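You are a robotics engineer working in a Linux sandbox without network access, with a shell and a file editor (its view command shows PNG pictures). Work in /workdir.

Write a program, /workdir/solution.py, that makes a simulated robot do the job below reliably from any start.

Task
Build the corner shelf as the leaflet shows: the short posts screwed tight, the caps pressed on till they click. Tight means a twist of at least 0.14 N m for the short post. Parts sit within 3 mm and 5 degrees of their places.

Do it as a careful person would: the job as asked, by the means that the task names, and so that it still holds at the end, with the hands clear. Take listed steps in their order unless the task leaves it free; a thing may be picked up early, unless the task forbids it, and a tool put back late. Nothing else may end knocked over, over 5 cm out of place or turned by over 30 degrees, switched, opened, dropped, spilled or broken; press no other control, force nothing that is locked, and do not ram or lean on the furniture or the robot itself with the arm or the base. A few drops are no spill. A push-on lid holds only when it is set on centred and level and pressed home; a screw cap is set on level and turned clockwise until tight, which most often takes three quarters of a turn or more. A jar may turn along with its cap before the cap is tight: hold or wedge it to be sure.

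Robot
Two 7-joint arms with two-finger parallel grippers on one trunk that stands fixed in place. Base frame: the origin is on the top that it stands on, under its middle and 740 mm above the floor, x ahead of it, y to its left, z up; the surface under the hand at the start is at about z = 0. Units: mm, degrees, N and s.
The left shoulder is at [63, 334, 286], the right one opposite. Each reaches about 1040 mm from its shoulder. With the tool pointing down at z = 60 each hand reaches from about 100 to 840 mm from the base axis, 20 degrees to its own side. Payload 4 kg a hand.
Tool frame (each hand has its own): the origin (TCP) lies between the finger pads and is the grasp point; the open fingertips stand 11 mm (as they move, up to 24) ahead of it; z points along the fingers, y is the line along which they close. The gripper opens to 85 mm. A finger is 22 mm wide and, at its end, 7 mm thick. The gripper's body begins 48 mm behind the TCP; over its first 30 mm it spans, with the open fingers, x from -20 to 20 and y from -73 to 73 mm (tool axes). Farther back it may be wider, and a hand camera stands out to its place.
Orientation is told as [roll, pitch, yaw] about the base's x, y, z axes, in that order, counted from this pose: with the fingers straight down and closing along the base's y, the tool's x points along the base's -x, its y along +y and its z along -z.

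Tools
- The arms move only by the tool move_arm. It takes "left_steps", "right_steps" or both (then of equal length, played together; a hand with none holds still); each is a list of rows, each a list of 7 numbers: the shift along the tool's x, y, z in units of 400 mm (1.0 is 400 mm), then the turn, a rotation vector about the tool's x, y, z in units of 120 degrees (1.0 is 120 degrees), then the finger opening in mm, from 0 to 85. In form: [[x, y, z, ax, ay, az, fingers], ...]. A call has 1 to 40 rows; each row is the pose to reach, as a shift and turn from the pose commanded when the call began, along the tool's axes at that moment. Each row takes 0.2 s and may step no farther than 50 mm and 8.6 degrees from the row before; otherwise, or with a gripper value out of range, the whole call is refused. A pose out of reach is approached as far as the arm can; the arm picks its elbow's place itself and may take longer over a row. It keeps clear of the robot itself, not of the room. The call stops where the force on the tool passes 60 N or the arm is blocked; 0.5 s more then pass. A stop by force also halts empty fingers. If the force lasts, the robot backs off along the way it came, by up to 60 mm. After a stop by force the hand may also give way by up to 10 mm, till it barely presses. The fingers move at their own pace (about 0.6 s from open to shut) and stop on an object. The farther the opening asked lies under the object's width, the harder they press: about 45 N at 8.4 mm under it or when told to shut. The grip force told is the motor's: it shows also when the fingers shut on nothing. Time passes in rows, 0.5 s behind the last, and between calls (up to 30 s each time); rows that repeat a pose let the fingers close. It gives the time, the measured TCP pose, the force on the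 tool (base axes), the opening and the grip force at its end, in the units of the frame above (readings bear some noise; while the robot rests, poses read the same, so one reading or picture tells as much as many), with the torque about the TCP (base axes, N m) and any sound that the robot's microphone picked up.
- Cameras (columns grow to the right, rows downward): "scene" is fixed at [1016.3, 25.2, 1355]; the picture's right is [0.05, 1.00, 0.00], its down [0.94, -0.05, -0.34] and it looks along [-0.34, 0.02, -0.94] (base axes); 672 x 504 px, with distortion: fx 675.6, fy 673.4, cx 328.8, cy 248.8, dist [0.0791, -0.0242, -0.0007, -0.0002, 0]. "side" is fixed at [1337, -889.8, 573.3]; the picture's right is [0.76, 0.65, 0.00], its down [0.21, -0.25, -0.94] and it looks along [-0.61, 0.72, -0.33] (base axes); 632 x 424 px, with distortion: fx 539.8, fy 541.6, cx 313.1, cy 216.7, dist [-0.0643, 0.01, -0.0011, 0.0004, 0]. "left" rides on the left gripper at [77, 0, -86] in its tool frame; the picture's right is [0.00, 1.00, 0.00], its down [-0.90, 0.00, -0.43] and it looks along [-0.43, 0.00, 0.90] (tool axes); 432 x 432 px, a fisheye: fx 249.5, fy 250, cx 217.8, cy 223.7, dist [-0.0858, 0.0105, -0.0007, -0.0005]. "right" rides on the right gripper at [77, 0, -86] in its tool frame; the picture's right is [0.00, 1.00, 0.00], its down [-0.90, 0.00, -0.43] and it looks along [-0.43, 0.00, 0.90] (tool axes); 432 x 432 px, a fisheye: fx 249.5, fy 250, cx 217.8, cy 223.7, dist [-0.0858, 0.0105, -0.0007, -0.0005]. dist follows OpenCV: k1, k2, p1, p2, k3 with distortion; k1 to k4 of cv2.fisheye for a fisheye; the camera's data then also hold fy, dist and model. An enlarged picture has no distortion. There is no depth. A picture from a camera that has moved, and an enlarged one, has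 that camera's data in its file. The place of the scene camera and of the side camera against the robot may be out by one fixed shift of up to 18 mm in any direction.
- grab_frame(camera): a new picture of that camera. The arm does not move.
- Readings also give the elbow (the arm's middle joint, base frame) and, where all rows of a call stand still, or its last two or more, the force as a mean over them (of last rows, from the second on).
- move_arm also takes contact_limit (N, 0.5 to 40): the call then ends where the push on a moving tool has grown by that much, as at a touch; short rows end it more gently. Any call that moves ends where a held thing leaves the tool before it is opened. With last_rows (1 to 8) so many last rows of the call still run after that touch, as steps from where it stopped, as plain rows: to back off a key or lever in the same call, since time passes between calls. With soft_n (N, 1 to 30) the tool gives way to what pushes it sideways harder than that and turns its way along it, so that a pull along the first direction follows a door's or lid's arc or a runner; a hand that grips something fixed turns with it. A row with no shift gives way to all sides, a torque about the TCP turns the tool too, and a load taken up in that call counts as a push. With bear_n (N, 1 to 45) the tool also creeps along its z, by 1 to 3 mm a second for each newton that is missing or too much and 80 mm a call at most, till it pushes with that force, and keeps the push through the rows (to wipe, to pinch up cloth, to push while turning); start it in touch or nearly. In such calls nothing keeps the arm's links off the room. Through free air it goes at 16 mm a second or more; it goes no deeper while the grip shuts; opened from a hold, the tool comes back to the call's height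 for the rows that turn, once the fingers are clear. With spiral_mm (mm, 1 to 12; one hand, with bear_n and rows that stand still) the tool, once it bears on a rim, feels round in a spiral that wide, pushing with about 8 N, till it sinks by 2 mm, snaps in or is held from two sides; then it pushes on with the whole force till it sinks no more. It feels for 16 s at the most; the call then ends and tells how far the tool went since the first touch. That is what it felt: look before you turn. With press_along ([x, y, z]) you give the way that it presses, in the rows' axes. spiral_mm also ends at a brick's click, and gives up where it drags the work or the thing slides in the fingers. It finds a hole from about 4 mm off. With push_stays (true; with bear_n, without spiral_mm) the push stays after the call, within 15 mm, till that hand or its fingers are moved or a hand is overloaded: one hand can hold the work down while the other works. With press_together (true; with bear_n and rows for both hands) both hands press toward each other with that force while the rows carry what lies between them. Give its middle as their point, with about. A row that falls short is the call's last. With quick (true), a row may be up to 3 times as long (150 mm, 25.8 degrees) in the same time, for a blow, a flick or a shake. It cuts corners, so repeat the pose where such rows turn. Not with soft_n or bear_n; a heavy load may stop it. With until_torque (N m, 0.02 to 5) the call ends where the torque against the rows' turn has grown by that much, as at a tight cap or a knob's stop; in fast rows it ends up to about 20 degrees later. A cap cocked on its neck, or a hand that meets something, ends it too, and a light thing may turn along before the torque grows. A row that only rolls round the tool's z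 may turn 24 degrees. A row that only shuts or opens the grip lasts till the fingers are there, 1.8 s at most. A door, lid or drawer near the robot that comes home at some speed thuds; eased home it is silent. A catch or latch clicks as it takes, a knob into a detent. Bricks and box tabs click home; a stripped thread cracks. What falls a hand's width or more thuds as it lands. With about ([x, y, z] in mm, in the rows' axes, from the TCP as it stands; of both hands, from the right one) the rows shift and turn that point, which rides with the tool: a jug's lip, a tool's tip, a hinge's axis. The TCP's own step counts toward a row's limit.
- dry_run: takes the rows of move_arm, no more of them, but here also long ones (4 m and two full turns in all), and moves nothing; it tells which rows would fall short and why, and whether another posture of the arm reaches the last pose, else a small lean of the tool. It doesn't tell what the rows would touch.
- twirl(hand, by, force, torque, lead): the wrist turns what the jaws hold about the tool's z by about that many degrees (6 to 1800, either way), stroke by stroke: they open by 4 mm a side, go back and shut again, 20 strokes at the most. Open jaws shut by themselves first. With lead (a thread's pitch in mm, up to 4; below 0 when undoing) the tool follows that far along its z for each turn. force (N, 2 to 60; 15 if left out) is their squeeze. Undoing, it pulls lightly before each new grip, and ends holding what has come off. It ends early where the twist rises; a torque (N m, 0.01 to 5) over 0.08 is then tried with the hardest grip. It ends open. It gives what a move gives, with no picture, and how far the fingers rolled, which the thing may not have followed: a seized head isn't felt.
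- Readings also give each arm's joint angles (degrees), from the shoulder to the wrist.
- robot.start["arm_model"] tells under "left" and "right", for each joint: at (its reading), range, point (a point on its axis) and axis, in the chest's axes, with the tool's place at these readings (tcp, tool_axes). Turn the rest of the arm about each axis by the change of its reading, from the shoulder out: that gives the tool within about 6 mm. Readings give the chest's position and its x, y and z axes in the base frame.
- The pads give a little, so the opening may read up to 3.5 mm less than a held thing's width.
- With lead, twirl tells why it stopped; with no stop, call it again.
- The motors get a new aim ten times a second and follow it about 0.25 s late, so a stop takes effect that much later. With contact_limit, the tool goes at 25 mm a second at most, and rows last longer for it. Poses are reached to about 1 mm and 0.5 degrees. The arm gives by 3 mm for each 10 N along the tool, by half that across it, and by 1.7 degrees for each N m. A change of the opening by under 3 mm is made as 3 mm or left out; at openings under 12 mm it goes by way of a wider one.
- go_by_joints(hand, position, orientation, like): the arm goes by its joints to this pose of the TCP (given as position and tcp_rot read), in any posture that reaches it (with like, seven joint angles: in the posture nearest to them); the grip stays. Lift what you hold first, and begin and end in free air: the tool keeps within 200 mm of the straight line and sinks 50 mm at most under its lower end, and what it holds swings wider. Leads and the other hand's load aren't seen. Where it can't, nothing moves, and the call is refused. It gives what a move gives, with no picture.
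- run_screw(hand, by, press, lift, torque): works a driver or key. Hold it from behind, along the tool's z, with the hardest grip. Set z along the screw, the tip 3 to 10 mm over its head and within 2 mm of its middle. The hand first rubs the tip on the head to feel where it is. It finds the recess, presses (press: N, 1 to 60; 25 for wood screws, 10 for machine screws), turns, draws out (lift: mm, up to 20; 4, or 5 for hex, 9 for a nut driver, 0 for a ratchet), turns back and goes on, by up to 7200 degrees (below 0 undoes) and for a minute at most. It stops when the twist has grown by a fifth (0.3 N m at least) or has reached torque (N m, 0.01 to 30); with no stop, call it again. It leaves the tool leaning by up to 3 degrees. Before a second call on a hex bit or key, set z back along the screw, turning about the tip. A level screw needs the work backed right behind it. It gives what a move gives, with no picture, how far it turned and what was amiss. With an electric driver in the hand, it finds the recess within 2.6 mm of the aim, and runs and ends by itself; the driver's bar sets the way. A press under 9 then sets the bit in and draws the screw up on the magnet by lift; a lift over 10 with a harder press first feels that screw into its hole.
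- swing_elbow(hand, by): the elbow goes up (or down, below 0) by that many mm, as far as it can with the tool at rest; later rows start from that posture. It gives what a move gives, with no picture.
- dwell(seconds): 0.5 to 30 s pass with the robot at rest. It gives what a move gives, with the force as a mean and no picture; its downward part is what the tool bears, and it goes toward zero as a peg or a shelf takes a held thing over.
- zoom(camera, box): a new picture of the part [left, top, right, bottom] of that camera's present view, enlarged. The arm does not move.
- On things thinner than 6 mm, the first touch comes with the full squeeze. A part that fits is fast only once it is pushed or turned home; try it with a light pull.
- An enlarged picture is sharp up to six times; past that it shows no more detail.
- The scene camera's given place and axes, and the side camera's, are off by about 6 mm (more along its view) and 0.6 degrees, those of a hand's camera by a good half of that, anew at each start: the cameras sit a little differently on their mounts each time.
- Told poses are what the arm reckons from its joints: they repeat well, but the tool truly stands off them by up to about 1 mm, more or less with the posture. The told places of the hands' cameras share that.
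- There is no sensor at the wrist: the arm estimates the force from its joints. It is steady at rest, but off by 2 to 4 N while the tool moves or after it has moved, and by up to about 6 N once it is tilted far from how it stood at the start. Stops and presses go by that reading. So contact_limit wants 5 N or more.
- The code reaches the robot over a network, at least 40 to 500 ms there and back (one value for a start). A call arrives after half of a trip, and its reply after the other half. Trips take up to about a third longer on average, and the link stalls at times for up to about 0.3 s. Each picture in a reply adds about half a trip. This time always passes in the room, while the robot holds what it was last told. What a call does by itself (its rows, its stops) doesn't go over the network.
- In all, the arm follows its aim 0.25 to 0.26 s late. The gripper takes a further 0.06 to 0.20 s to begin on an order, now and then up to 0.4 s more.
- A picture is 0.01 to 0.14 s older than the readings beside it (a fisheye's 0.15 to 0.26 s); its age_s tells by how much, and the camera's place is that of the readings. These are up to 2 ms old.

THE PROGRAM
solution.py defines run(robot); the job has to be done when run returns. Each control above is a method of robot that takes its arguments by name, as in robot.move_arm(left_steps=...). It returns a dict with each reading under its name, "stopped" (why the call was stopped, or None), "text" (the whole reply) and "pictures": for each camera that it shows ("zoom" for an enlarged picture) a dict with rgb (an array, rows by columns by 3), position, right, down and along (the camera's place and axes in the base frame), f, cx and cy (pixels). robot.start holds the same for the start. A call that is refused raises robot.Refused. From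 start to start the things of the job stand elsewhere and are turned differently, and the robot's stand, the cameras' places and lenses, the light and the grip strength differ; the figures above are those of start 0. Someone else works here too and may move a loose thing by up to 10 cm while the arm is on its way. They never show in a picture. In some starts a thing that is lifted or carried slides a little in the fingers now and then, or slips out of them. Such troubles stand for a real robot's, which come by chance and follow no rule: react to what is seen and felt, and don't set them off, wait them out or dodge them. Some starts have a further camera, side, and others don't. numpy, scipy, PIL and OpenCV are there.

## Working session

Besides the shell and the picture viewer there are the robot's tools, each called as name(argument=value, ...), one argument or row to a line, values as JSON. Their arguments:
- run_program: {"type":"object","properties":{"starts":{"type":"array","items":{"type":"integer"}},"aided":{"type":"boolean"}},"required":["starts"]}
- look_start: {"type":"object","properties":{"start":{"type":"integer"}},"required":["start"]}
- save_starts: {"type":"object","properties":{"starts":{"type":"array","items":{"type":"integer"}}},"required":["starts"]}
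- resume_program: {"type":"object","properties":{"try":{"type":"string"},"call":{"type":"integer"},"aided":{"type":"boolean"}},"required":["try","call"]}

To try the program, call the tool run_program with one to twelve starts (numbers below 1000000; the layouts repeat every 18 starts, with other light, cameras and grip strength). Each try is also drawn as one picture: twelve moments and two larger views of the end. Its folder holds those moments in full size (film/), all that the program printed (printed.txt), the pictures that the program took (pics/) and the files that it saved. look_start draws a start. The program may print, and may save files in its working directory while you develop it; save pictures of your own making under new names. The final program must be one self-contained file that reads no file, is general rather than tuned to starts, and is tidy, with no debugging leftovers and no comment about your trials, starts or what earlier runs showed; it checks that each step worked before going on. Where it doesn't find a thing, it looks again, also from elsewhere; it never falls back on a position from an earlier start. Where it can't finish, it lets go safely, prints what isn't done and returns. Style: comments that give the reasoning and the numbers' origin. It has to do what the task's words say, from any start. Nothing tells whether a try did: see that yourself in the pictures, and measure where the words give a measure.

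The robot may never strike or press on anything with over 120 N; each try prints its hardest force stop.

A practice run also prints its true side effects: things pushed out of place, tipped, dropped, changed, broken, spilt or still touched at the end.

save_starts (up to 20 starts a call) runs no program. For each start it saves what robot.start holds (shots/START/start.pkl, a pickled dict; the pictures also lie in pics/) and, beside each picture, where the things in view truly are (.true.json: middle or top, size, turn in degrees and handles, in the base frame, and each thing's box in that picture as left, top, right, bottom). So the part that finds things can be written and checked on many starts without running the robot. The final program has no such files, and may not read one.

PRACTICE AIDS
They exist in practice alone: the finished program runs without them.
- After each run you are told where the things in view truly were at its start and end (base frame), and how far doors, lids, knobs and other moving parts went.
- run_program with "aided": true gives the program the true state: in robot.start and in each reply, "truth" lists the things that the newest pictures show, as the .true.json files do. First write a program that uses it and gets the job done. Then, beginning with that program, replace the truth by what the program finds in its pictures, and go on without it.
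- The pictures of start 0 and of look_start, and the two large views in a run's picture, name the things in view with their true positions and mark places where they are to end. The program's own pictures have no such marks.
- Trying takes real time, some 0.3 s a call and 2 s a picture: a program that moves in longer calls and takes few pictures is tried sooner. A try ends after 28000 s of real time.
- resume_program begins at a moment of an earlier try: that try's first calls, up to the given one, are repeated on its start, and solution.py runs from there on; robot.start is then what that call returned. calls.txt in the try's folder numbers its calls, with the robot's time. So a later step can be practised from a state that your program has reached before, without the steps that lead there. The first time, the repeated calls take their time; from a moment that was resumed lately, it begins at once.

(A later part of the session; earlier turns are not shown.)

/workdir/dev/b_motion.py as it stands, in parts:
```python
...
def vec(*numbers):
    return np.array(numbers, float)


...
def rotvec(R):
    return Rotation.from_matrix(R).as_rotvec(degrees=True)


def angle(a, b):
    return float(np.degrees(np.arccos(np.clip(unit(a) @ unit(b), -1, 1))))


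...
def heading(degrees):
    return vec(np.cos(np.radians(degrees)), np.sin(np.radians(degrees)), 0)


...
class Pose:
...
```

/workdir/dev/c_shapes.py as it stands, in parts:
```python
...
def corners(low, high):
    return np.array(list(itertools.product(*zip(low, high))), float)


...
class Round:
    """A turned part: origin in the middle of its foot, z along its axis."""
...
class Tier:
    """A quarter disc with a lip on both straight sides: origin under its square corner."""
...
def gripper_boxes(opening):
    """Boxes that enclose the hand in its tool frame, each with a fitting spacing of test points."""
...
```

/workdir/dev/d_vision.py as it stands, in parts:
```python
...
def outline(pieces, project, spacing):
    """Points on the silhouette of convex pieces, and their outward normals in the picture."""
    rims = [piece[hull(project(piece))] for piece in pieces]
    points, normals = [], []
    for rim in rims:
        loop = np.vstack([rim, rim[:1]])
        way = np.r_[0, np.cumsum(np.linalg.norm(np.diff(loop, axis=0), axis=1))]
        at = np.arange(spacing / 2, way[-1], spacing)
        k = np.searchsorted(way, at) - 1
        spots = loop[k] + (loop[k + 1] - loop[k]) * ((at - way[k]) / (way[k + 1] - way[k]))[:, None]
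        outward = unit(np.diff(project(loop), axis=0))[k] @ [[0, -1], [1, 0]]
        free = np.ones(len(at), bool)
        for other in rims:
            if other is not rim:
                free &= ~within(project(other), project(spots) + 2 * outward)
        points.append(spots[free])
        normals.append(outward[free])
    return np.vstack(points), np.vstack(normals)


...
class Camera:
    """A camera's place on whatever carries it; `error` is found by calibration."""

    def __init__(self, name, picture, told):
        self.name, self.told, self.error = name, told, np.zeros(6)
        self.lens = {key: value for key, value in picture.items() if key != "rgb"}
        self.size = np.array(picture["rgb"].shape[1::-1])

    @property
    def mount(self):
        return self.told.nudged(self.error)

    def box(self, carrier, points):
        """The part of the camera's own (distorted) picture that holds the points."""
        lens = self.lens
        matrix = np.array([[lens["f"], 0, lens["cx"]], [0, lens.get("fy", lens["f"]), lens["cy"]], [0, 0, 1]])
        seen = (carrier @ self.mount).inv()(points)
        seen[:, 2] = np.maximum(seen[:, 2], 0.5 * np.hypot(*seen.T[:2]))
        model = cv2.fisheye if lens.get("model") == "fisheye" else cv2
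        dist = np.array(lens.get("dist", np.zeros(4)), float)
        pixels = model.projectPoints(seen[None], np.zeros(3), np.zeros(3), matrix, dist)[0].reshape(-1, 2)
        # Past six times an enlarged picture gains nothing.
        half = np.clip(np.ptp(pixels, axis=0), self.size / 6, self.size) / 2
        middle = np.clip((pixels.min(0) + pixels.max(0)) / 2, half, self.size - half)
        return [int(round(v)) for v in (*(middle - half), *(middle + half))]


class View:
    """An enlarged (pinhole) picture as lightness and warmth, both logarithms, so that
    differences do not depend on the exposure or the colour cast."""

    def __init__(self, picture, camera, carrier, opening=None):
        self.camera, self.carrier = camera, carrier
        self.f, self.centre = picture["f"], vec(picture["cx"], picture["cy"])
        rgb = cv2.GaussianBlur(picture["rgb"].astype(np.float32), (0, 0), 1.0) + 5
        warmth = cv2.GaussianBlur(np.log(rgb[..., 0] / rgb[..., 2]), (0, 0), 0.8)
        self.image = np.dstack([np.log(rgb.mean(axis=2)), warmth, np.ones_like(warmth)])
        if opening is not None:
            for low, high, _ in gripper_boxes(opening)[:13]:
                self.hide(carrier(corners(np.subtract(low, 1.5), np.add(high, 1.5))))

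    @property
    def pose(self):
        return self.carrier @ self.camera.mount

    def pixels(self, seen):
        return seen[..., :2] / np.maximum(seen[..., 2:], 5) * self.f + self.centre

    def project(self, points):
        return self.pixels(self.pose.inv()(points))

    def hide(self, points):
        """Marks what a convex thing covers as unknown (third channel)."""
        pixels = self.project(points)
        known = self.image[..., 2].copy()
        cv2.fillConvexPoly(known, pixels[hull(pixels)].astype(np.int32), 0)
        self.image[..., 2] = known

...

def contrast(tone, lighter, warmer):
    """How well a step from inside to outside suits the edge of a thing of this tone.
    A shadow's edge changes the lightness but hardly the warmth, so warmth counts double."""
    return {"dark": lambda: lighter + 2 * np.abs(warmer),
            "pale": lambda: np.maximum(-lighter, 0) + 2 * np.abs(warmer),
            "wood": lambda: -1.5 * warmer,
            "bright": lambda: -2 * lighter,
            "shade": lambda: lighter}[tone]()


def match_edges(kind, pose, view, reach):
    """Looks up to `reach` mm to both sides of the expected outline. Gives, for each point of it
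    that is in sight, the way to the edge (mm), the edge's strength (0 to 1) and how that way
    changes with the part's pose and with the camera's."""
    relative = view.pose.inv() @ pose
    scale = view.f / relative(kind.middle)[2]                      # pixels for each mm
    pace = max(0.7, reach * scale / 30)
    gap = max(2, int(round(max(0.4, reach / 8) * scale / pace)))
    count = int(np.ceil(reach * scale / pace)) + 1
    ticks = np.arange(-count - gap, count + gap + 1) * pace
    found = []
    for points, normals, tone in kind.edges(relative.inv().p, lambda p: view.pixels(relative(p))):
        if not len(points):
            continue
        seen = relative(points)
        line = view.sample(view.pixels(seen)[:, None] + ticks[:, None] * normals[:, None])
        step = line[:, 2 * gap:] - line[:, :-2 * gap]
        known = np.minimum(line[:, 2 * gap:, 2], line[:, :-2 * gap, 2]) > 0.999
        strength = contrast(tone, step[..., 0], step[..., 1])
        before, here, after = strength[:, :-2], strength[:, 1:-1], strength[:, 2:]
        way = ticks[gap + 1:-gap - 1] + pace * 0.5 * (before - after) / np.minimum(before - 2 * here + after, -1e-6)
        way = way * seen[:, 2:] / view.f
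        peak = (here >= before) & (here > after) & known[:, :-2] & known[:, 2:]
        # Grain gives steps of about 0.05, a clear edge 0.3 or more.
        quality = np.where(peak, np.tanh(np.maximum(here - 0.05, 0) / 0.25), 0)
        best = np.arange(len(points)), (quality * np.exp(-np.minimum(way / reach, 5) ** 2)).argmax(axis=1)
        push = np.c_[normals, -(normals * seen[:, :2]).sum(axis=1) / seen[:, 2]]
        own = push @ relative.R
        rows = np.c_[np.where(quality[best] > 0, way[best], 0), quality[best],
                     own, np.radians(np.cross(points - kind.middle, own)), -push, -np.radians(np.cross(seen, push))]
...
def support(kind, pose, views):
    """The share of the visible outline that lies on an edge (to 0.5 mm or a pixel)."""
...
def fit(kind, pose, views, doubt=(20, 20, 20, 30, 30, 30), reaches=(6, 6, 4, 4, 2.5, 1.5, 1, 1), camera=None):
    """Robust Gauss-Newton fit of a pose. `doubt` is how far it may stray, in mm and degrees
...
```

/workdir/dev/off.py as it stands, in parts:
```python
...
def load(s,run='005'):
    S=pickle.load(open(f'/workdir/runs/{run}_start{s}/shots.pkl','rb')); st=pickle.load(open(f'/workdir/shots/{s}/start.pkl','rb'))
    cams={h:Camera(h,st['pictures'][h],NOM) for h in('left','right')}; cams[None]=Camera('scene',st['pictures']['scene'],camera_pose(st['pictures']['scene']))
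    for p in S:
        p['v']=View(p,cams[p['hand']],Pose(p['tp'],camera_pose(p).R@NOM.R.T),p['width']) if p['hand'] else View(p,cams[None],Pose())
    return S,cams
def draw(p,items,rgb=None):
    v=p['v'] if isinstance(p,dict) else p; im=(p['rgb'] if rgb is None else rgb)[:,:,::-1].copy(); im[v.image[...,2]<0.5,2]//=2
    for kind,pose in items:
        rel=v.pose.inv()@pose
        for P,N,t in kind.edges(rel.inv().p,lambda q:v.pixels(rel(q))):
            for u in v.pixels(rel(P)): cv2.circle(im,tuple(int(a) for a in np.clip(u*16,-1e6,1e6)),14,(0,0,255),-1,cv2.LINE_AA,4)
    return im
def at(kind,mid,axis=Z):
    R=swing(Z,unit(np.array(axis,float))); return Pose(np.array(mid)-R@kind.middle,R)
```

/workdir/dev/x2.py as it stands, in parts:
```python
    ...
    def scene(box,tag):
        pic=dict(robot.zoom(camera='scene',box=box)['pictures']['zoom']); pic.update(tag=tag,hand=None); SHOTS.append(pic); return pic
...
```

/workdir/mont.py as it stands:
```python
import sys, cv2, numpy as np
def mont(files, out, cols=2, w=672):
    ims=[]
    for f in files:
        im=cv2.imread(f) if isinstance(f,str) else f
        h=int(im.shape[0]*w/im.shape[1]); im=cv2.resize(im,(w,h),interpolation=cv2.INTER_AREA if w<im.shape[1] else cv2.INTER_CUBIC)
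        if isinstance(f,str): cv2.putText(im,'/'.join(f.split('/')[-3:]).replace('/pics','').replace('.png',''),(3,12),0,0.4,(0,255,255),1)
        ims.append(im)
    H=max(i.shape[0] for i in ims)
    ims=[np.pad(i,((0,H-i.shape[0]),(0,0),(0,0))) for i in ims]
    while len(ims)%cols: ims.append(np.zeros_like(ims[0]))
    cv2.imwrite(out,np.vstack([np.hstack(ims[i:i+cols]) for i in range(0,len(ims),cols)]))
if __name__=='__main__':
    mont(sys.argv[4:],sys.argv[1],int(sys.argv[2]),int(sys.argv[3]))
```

View /tmp/a.png

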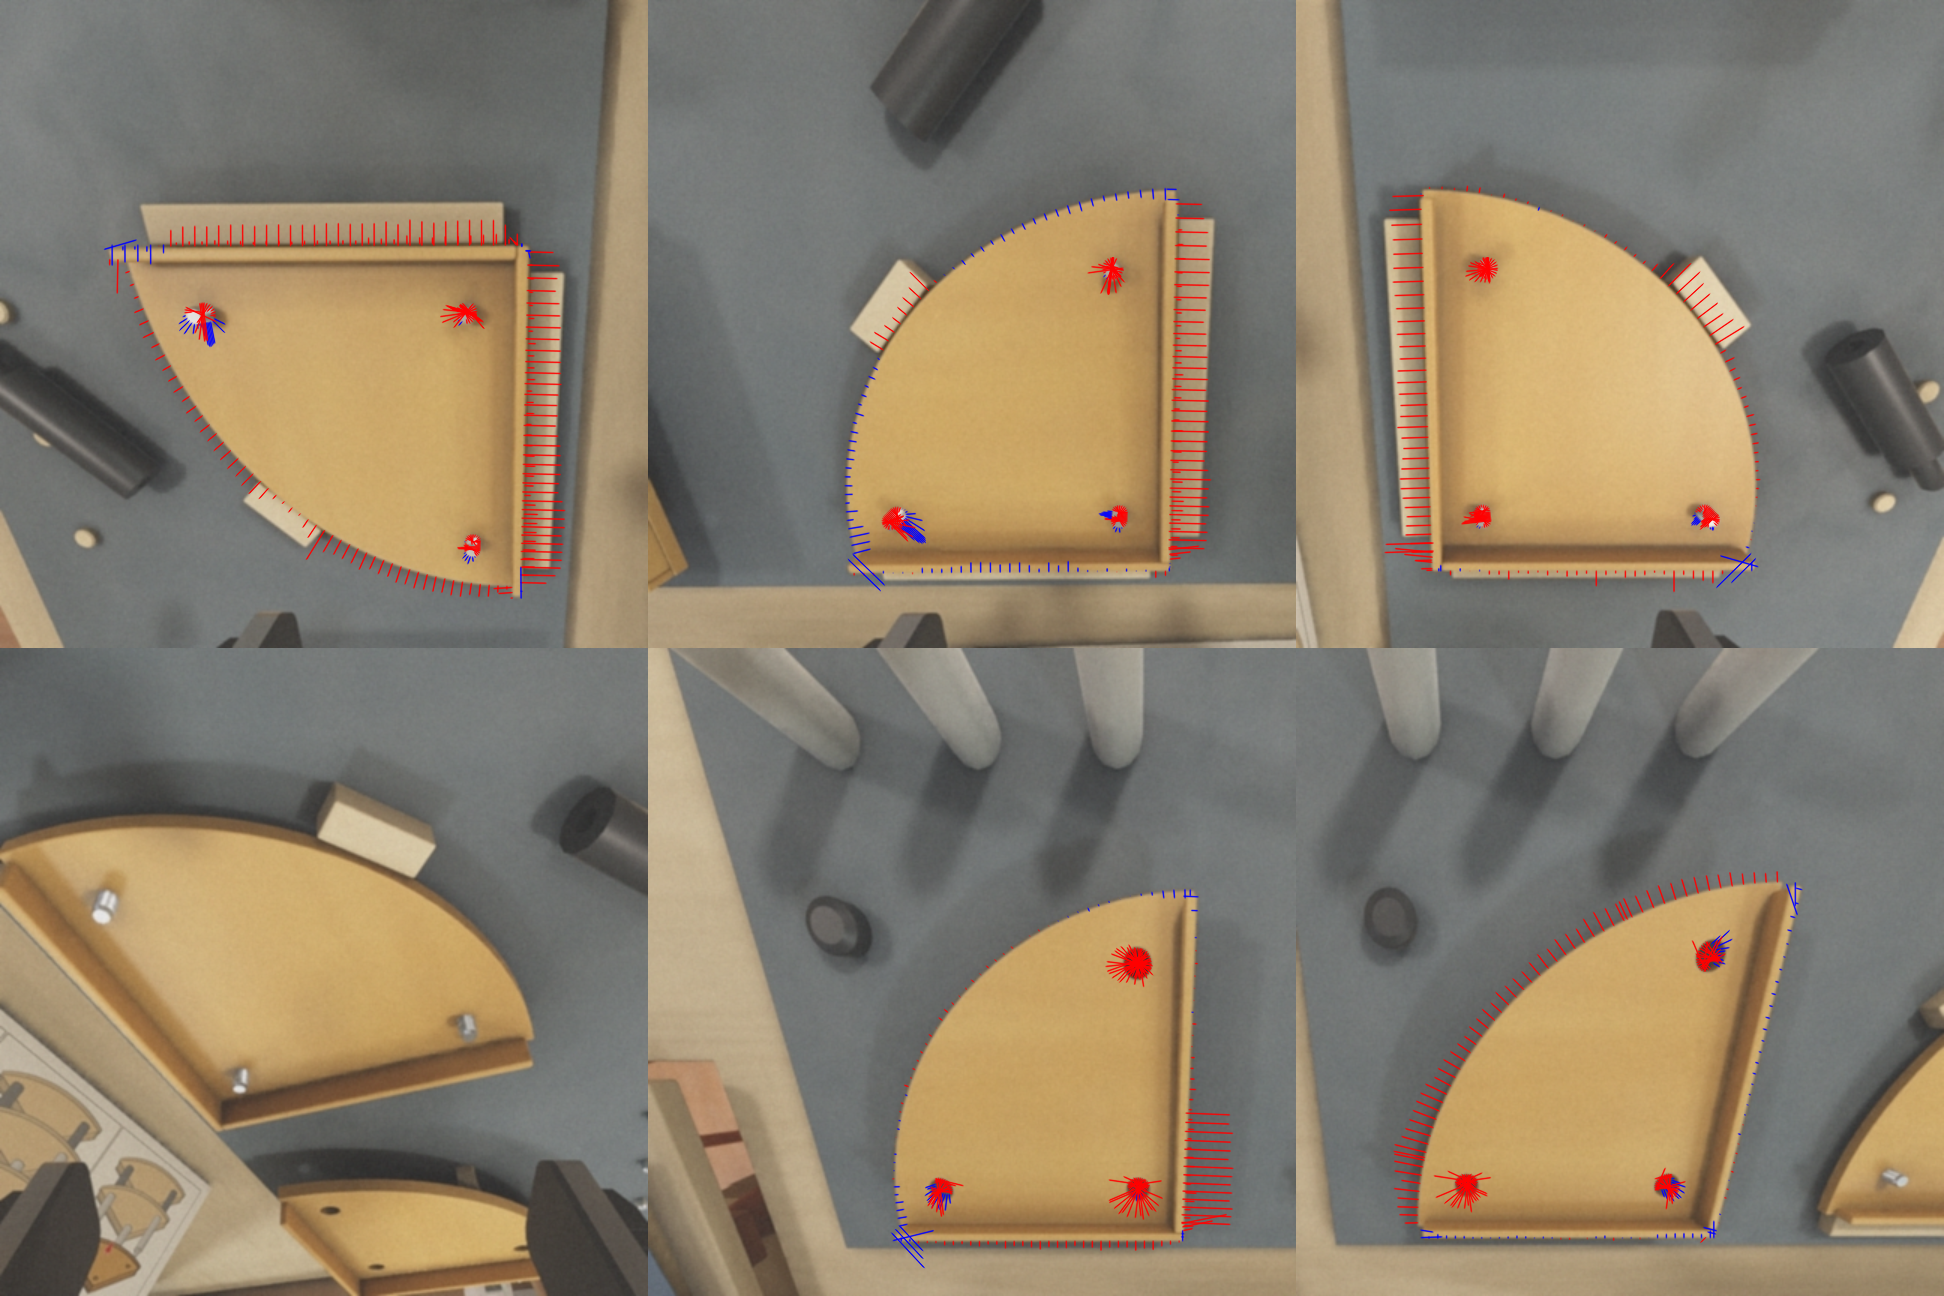

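```bash
cd /workdir; python3 - <<'E'
import re
s=open('dev/d_vision.py').read()
s=s.replace("project(spots) + 2 * outward","project(spots) + 0.05 * outward")
a=s.index("class View:"); b=s.index("    @property\n    def pose(self):\n        return self.carrier")
s=s[:a]+'''class View:
    """An enlarged (pinhole) picture. A fourth channel is 0 where the hand hides the scene."""

    def __init__(self, picture, camera, carrier, opening=None):
        self.camera, self.carrier = camera, carrier
        self.f, self.centre = picture["f"], vec(picture["cx"], picture["cy"])
        rgb = cv2.GaussianBlur(picture["rgb"].astype(np.float32), (0, 0), 1.0)
        self.image = np.dstack([rgb, np.ones_like(rgb[..., 0])])
        if opening is not None:
            for low, high, _ in gripper_boxes(opening)[:13]:
                self.hide(carrier(corners(np.subtract(low, 1.5), np.add(high, 1.5))))

'''+s[b:]
s=s.replace('''"""Marks what a convex thing covers as unknown (third channel)."""''','''"""Marks what a convex thing covers as unknown."""''').replace("self.image[..., 2].copy()","self.image[..., 3].copy()").replace("self.image[..., 2] = known","self.image[..., 3] = known")
a=s.index("def contrast("); b=s.index("def match_edges")
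s=s[:a]+'''def contrast(tone, step, colour):
    """How well a change of colour from inside to outside suits the edge of a thing of this tone.
    Shares of the colour are used, which depend neither on the exposure nor on the colour cast.
    A shadow's edge changes the lightness but hardly the warmth, so warmth counts double."""
    share = step / (colour + 5)
    lighter, warmer = share.mean(axis=-1), share[..., 0] - share[..., 2]
    return {"dark": lambda: lighter + 2 * np.abs(warmer),
            "pale": lambda: np.maximum(-lighter, 0) + 2 * np.abs(warmer),
            "wood": lambda: -1.5 * warmer,
            "bright": lambda: -2 * lighter,
            "shade": lambda: lighter}[tone]()


'''+s[b:]
a=s.index("        step = line[:, 2 * gap:]"); b=s.index("        way = way * seen")
s=s[:a]+'''        inner, outer = line[:, :-2 * gap], line[:, 2 * gap:]
        known = np.minimum(inner, outer)[..., 3] > 0.999
        step, colour = (outer - inner)[..., :3], (outer + inner)[:, 1:-1, :3] / 2
        # Neighbours are judged against the same colour, or the peak would lean to the dark side.
        before, here, after = (contrast(tone, step[:, k:step.shape[1] - 2 + k], colour) for k in range(3))
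        way = ticks[gap + 1:-gap - 1] + pace * 0.5 * (before - after) / np.minimum(before - 2 * here + after, -1e-6)
'''+s[b:]
open('dev/d_vision.py','w').write(s)
s=open('dev/off.py').read().replace("v.image[...,2]","v.image[...,3]"); open('dev/off.py','w').write(s)
E
cat > dev/dims.py <<'E'
exec(open('/workdir/dev/off.py').read())
DATA=[]
for s in (0,2,3,5,9,15):
    S,cams=load(s); T=S[0]['truth']; b=np.array([t['centre'] for t in T if t['name'].startswith('studded')][0]); DATA.append((s,S,cams,Pose((b[0]-85,b[1]-85,23))))
def sharp(kind,P,V):
    w,q=(np.concatenate(c) for c in list(zip(*[match_edges(kind,P,v,1.2) for v in V]))[:2]); return (q*np.exp(-.5*(w/.35)**2)).sum()/q.sum()
def tier(d,show=False):
    global PLATE,SEATS,HOLE_RADIUS,STUD_HEIGHT
    PLATE=d['t']; SEATS=np.array([[d['h0'],d['h0'],PLATE],[d['h1'],d['h0'],PLATE],[d['h0'],d['h1'],PLATE]]); HOLE_RADIUS=d['hr']; STUD_HEIGHT=d['sh']
    Tier.lips=[((d['in'],d['in'],PLATE),(d['ll'],d['lw'],d['top'])),((d['in'],d['in'],PLATE),(d['lw'],d['ll'],d['top']))]
    B,H=Tier('b',True),Tier('h',False); sc=[]
    for s,S,cams,B0 in DATA:
        for h in('left','right'):
            V=[p['v'] for p in S if p['hand']==h and p['tag']=='base']
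            P=P0=fit(B,B0,V,(20,20,20,.1,.1,5),(8,4,2,1,1) if not cams[h].error.any() else (2,1,1),cams[h]); sc.append(sharp(B,P,V))
            W=[p for p in S if p['hand']==h and p['tag']=='holed tier']; c=W[0]['truth']['centre']; V=[p['v'] for p in W]; H0=Pose((c[0]-85,c[1]-85,40))
            P=fit(H,H0,V,(20,20,20,10,10,5),(3,2,1,1)); sc.append(sharp(H,P,V))
            if show: print(s,h,cams[h].error,P0.p-B0.p,rotvec(P0.R),P(H.middle)-H0(H.middle),rotvec(P.R),np.array(sc[-2:]))
    return np.mean(sc)
def climb(f,d,steps):
    best=f(d); print(best)
    for st in steps:
        for k in d:
            for sg in(1,-1):
                mv=False
                while True:
                    e=dict(d); e[k]=round(e[k]+sg*st,2); v=f(e)
                    if v>best+1e-4: d,best,mv=e,v,True
                    else: break
                if mv: break
        print(round(best,3),d,flush=True)
    return d
d=climb(tier,dict(t=9,h0=26,h1=141,hr=6.7,sh=12,ll=167,lw=5,top=25,**{'in':0}),(.5,.25,.2)); tier(d,True)
items={'short post':[],'post cap':[],'long post':[]}
for s,S,cams,B0 in DATA:
    for name,kind in(('short post',SHORT),('post cap',CAP),('long post',LONG)):
        W=[p for p in S if p['tag']==name]
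        for p,q in zip(W[::2],W[1::2]):
            V=[p['v'],q['v']]; c=p['truth']['centre']
            ax=[heading(a) for a in range(0,360,15)] if kind is SHORT else [Z] if kind is LONG else [Z,-Z]+[heading(a)+Z for a in range(0,360,60)]
            R=[fit(kind,at(kind,c,a),V) for a in ax]; sc=[support(kind,P,V) for P in R]; P=R[np.argmax(sc)]
            items[name].append((P,V,p))
for n,k in (('short post',SHORT),('post cap',CAP),('long post',LONG)):
    e=np.array([[*(P(k.middle)-p['truth']['centre']),angle(P.axis,Z)-p['truth']['tilt']] for P,V,p in items[n]]); print(n,e.mean(0),e.std(0),abs(e).max(0))
def rnd(mk,name):
    def f(d):
        k=mk(d); return np.mean([sharp(k,fit(k,P,V,reaches=(2,1,1)),V) for P,V,p in items[name]])
    return f
climb(rnd(lambda d:Round('s','dark',[(0,d['r']),(d['b'],d['r'])],[(d['b'],d['s']),(95-d['c'],d['s']),(95,d['t'])]),'short post'),dict(r=11.8,b=70,s=6,c=3.5,t=3.5),(.5,.2,.1))
climb(rnd(lambda d:Round('s','pale',[(0,d['r']),(d['b'],d['r'])],[(d['b'],6),(109.5,6),(113,3.5)]),'long post'),dict(r=11.8,b=95),(.5,.2,.1))
climb(rnd(lambda d:Round('c','dark',[(0,13),(d['b'],13),(18,d['t'])],faces=[(18,d['t'],1,'bright'),(0,d['h'],-1,'shade')]),'post cap'),dict(b=13,t=8,h=6.3),(.5,.2,.1))
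E
python3 dev/dims.py
```

```text
0.5746133659215725
0.639 {'t': 10.5, 'h0': 25.5, 'h1': 141, 'hr': 7.2, 'sh': 10.0, 'll': 167.5, 'lw': 5, 'top': 25, 'in': 0}
0.663 {'t': 10.25, 'h0': 25.5, 'h1': 141.25, 'hr': 6.95, 'sh': 10.25, 'll': 168.25, 'lw': 5.25, 'top': 25, 'in': -0.25}
0.669 {'t': 10.45, 'h0': 25.3, 'h1': 141.25, 'hr': 6.95, 'sh': 10.05, 'll': 168.25, 'lw': 5.25, 'top': 25, 'in': -0.25}
0 left [ 0.01  1.43 -1.61 -0.2  -0.08  0.17] [-0.24  0.32  1.39] [-0.01  0.01 -0.02] [-0.49 -0.37  1.53] [-0.01  0.11 -0.05] [0.58 0.81]
0 right [-1.73 -0.47 -2.13 -0.15  0.15 -0.29] [-0.26  0.33  0.45] [-0.   -0.01 -0.06] [-0.22 -0.25  1.03] [-0.23  0.09 -0.05] [0.59 0.77]
2 left [ 4.8   0.44 -2.96 -0.4  -0.36  0.08] [-1.02  0.5   1.56] [-0.    0.01 -0.13] [-1.32 -0.37  1.76] [-0.1  -0.03 -0.06] [0.59 0.71]
2 right [ 0.47 -0.48 -8.78  0.24 -0.23  0.1 ] [ 0.01 -0.05 -0.78] [-0.01  0.01 -0.02] [-0.01 -0.44 -0.62] [-0.14 -0.11  0.1 ] [0.58 0.8 ]
3 left [ 0.97 -0.01  2.95 -0.05 -0.23  0.26] [-0.11 -0.21  1.04] [-0.02 -0.02 -0.07] [ 0.23 -0.65  1.42] [-0.19 -0.19 -0.07] [0.56 0.8 ]
3 right [-0.81  0.52 -2.35 -0.33 -0.02  0.34] [ 0.09  0.4  -0.47] [-0.02 -0.01  0.11] [ 0.07 -0.21 -0.26] [-0.1  -0.21  0.08] [0.53 0.75]
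5 left [-0.11  2.62 -3.17 -0.08  0.02 -0.26] [-0.53 -0.04  0.85] [-0.02 -0.01 -0.11] [-0.28 -0.59  0.76] [-0.    0.17 -0.07] [0.57 0.8 ]
5 right [-3.    0.17 -7.06  0.01 -0.13 -0.23] [ 0.39 -0.48 -0.99] [-0.02 -0.02 -0.1 ] [-0.02 -1.22 -0.36] [-0.03 -0.19 -0.04] [0.53 0.74]
9 left [ 1.1   2.96  0.47  0.   -0.17  0.35] [-0.16 -0.1   0.81] [-0.01  0.01 -0.02] [-0.23 -0.65  0.81] [-0.    0.2   0.01] [0.59 0.8 ]
9 right [-0.63 -2.41 -5.86 -0.24  0.11 -0.  ] [-0.58  0.07 -1.47] [-0.01  0.02 -0.09] [-0.53 -0.39 -1.26] [-0.18  0.08 -0.04] [0.6  0.79]
15 left [ 3.71 -3.09 -9.34  0.03  0.1  -0.34] [-0.1   0.16  1.34] [-0.03 -0.01 -0.06] [-0.18 -0.22  1.31] [-0.03  0.04 -0.08] [0.62 0.78]
15 right [-1.27 -1.88 -3.09 -0.17  0.01  0.07] [-0.15  0.2  -0.49] [-0.    0.   -0.02] [-0.13 -0.39  0.41] [ 0.31 -0.   -0.01] [0.47 0.66]
short post [-0.21 -0.    0.84 -0.46] [0.41 0.59 1.3  0.85] [0.95 1.27 3.83 3.01]
post cap [-0.27 -0.31  2.51  0.14] [0.44 0.43 1.04 1.55] [0.95 1.76 3.9  6.13]
long post [-0.2  -0.39  2.01  0.14] [0.31 0.27 0.52 0.05] [0.74 0.97 2.92 0.27]
0.7530068607094799
0.788 {'r': 11.3, 'b': 69.5, 's': 6, 'c': 3.5, 't': 3.5}
0.855 {'r': 11.5, 'b': 69.7, 's': 5.8, 'c': 2.7, 't': 3.7}
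0.857 {'r': 11.5, 'b': 69.7, 's': 5.8, 'c': 2.9, 't': 3.8}
0.9414316626220669
0.944 {'r': 11.8, 'b': 93.5}
0.944 {'r': 11.8, 'b': 93.3}
0.953 {'r': 11.9, 'b': 92.8}
0.8968581038087586
0.906 {'b': 13.5, 't': 8, 'h': 6.3}
0.906 {'b': 13.7, 't': 8, 'h': 6.3}
0.906 {'b': 13.7, 't': 8, 'h': 6.3}
```

```bash
cd /workdir; ls; ls dev; cat dev/b_motion.py
```

```text
dev
mont.py
pics
runs
shots
solution.py
start0
tr.py
b_motion.py
c_shapes.py
cap_util.py
d_vision.py
dims.py
kin_test.py
meas.py
off.py
showshots.py
x0.py
x1.py
x2.py
import functools
import itertools

import cv2
import numpy as np
from scipy import ndimage
from scipy.spatial.transform import Rotation

X, Y, Z = np.eye(3)
DOWN = np.diag([-1.0, 1.0, -1.0])      # tool axes at roll = pitch = yaw = 0


def vec(*numbers):
    return np.array(numbers, float)


def unit(v):
    return v / np.linalg.norm(v, axis=-1, keepdims=True)


def norm(v):
    return float(np.linalg.norm(v))


def turn(rotvec_degrees):
    """Rotation matrix of a rotation vector given in degrees."""
    return cv2.Rodrigues(np.radians(np.asarray(rotvec_degrees, float)))[0]


def rotvec(R):
    return Rotation.from_matrix(R).as_rotvec(degrees=True)


def angle(a, b):
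    return float(np.degrees(np.arccos(np.clip(unit(a) @ unit(b), -1, 1))))


def swing(a, b):
    """The smallest rotation that takes direction a to direction b."""
    axis = np.cross(a, b)
    if norm(axis) < 1e-9:
        axis = np.cross(a, X if abs(a[0]) < 0.9 else Y)
    return turn(unit(axis) * angle(a, b))


def heading(degrees):
    return vec(np.cos(np.radians(degrees)), np.sin(np.radians(degrees)), 0)


def bearing(v):
    return float(np.degrees(np.arctan2(v[1], v[0])))


def wrap(degrees):
    return (degrees + 180) % 360 - 180


def down(camera_side, lean=0.0):
    """Tool pointing down, its camera towards the given heading, leaning that way by `lean`."""
    return turn(Z * (camera_side + 180)) @ DOWN @ turn(-Y * lean)


class Pose:
    def __init__(self, p=(0, 0, 0), R=np.eye(3)):
        self.p, self.R = np.array(p, float), np.array(R, float)

    def __matmul__(self, other):
        return Pose(self.p + self.R @ other.p, self.R @ other.R)

    def __call__(self, points):
        return np.asarray(points, float) @ self.R.T + self.p

    def __add__(self, shift):
        return Pose(self.p + shift, self.R)

    def inv(self):
        return Pose(-self.R.T @ self.p, self.R.T)

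    def nudged(self, d):
        """Shifted by d[:3] (mm) and turned by d[3:] (degrees), both in its own axes."""
        return self @ Pose(d[:3], turn(d[3:]))

    def towards(self, other, share):
        return Pose(self.p + share * (other.p - self.p),
                    self.R @ turn(share * rotvec(self.R.T @ other.R)))

    @property
    def axis(self):
        return self.R[:, 2]


class Chain:
    """Kinematics of one arm, from the model that the robot tells."""

    def __init__(self, model, chest):
        self.at = np.array(model["at"])
        self.low, self.high = np.array(model["range"]).T
        self.points = chest(model["point"])
        self.axes = unit(np.array(model["axis"]) @ chest.R.T)
        self.tool = chest @ Pose(model["tcp"], Rotation.from_matrix(np.array(model["tool_axes"]).T).as_matrix())

    def forward(self, q):
        T, points, axes = Pose(), [], []
        for point, axis, change in zip(self.points, self.axes, q - self.at):
            points.append(T(point))
            axes.append(T.R @ axis)
            R = turn(axis * change)
            T = T @ Pose(point - R @ point, R)
        return T @ self.tool, np.array(points), np.array(axes)

    def solve(self, goal, q, free=(0, 1, 3, 4, 5, 6)):
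        """Damped Newton steps on the free joints; None if they do not converge."""
        q, free = np.array(q, float), list(free)
        for _ in range(40):
            tool, points, axes = self.forward(q)
            miss = np.r_[(goal.p - tool.p) / 300, cv2.Rodrigues(goal.R @ tool.R.T)[0].ravel()]
            if norm(miss) < 2e-3:
                return q
            J = np.hstack([np.cross(axes, tool.p - points) / 300, axes]).T[:, free]
            step = J.T @ np.linalg.solve(J @ J.T + 1e-3 * np.eye(6), miss)
            q[free] += np.degrees(step * min(1, 0.6 / norm(step)))
        return None

    def margin(self, q):
        return float(np.minimum(q - self.low, self.high - q).min())

    def postures(self, goal):
        """Elbow-up postures for a tool pose, the most upright elbow first."""
        wrist = goal.p - 310 * goal.axis - self.points[0]
        for swivel in (0, 25, -25, 50, -50):
            q = vec(bearing(wrist) * np.sign(self.axes[0][2]), 35, swivel, 80, 0, 65, 0)
            tool, _, axes = self.forward(q)
            twist = rotvec(goal.R @ (swing(tool.axis, goal.axis) @ tool.R).T)
            q[6] = twist @ goal.axis * np.sign(axes[6] @ tool.axis)
            q = self.solve(goal, q)
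            if q is not None:
                yield wrap(q)


class Hand:
    """One arm: remembers the commanded pose, because rows count from that."""

    def __init__(self, robot, name):
        self.robot, self.name = robot, name
        start = robot.start
        self.reply = start
        self.chain = Chain(start["arm_model"][name], Pose(start["chest position"], np.array(start["chest axes"]).T))
        self.aim = self.pose
        self.opening = min(85.0, self.width)

    def reading(self, what):
        return np.array(self.reply[f"{self.name}_{what}"], float)

    @property
    def pose(self):
        return Pose(self.reading("position"),
                    Rotation.from_euler("xyz", self.reading("tcp_rot"), degrees=True).as_matrix() @ DOWN)

    @property
    def width(self):
        return float(self.reading("grip_width"))

    @property
    def force(self):
        return self.reading("contact_force")

    @property
    def joints(self):
        return self.reading("joint angles")

    def rows(self, poses):
        back = self.aim.inv()
        return [[float(v) for v in (*(r.p / 400), *(rotvec(r.R) / 120), self.opening)]
                for r in (back @ pose for pose in poses)]

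    def play(self, poses, **options):
        """Runs rows through the poses; False if the call ended early."""
        for first in range(0, len(poses), 40):
            part = poses[first:first + 40]
            if norm(rotvec(self.aim.R.T @ part[-1].R)) > 170 or len(part) > 18 and any(
                    norm(rotvec(self.aim.R.T @ pose.R)) > 170 for pose in part):
                half = len(part) // 2
                if not (self.play(part[:half], **options) and self.play(part[half:], **options)):
                    return False
                continue
            self.reply = self.robot.move_arm(**{f"{self.name}_steps": self.rows(part)}, **options)
            if self.reply["stopped"] or "out of reach" in self.reply["text"] or "bear_n" in options:
                self.aim = self.pose
                return False
            self.aim = part[-1]
        return True

    def path(self, goals, step, spin):
        """Rows along straight lines, eased in and out so that nothing held is jolted."""
        poses, here = [], self.aim
        for goal in goals:
            length = max(norm(goal.p - here.p) / step, norm(rotvec(here.R.T @ goal.R)) / spin)
            count = int(length) + 2 if length > 1 else 1
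            pace = np.ones(count)
            pace[[0, -1]] = 0.5
            poses += [here.towards(goal, share) for share in np.cumsum(pace) / pace.sum()]
            here = goal
        return poses

    def move(self, *goals, step=40.0, spin=8.0, **options):
        return self.play(self.path(goals, step, spin), **options)

    def grip(self, opening):
        self.opening = float(opening)
        self.play([self.aim])

    def rest(self, seconds=0.5):
        self.reply = self.robot.dwell(seconds=seconds)

    def jump(self, goal, q):
        rpy = Rotation.from_matrix(goal.R @ DOWN).as_euler("xyz", degrees=True)
        self.reply = self.robot.go_by_joints(hand=self.name, position=goal.p.tolist(), orientation=rpy.tolist(), like=q.tolist())
        self.aim = self.pose if self.reply["stopped"] else goal
```

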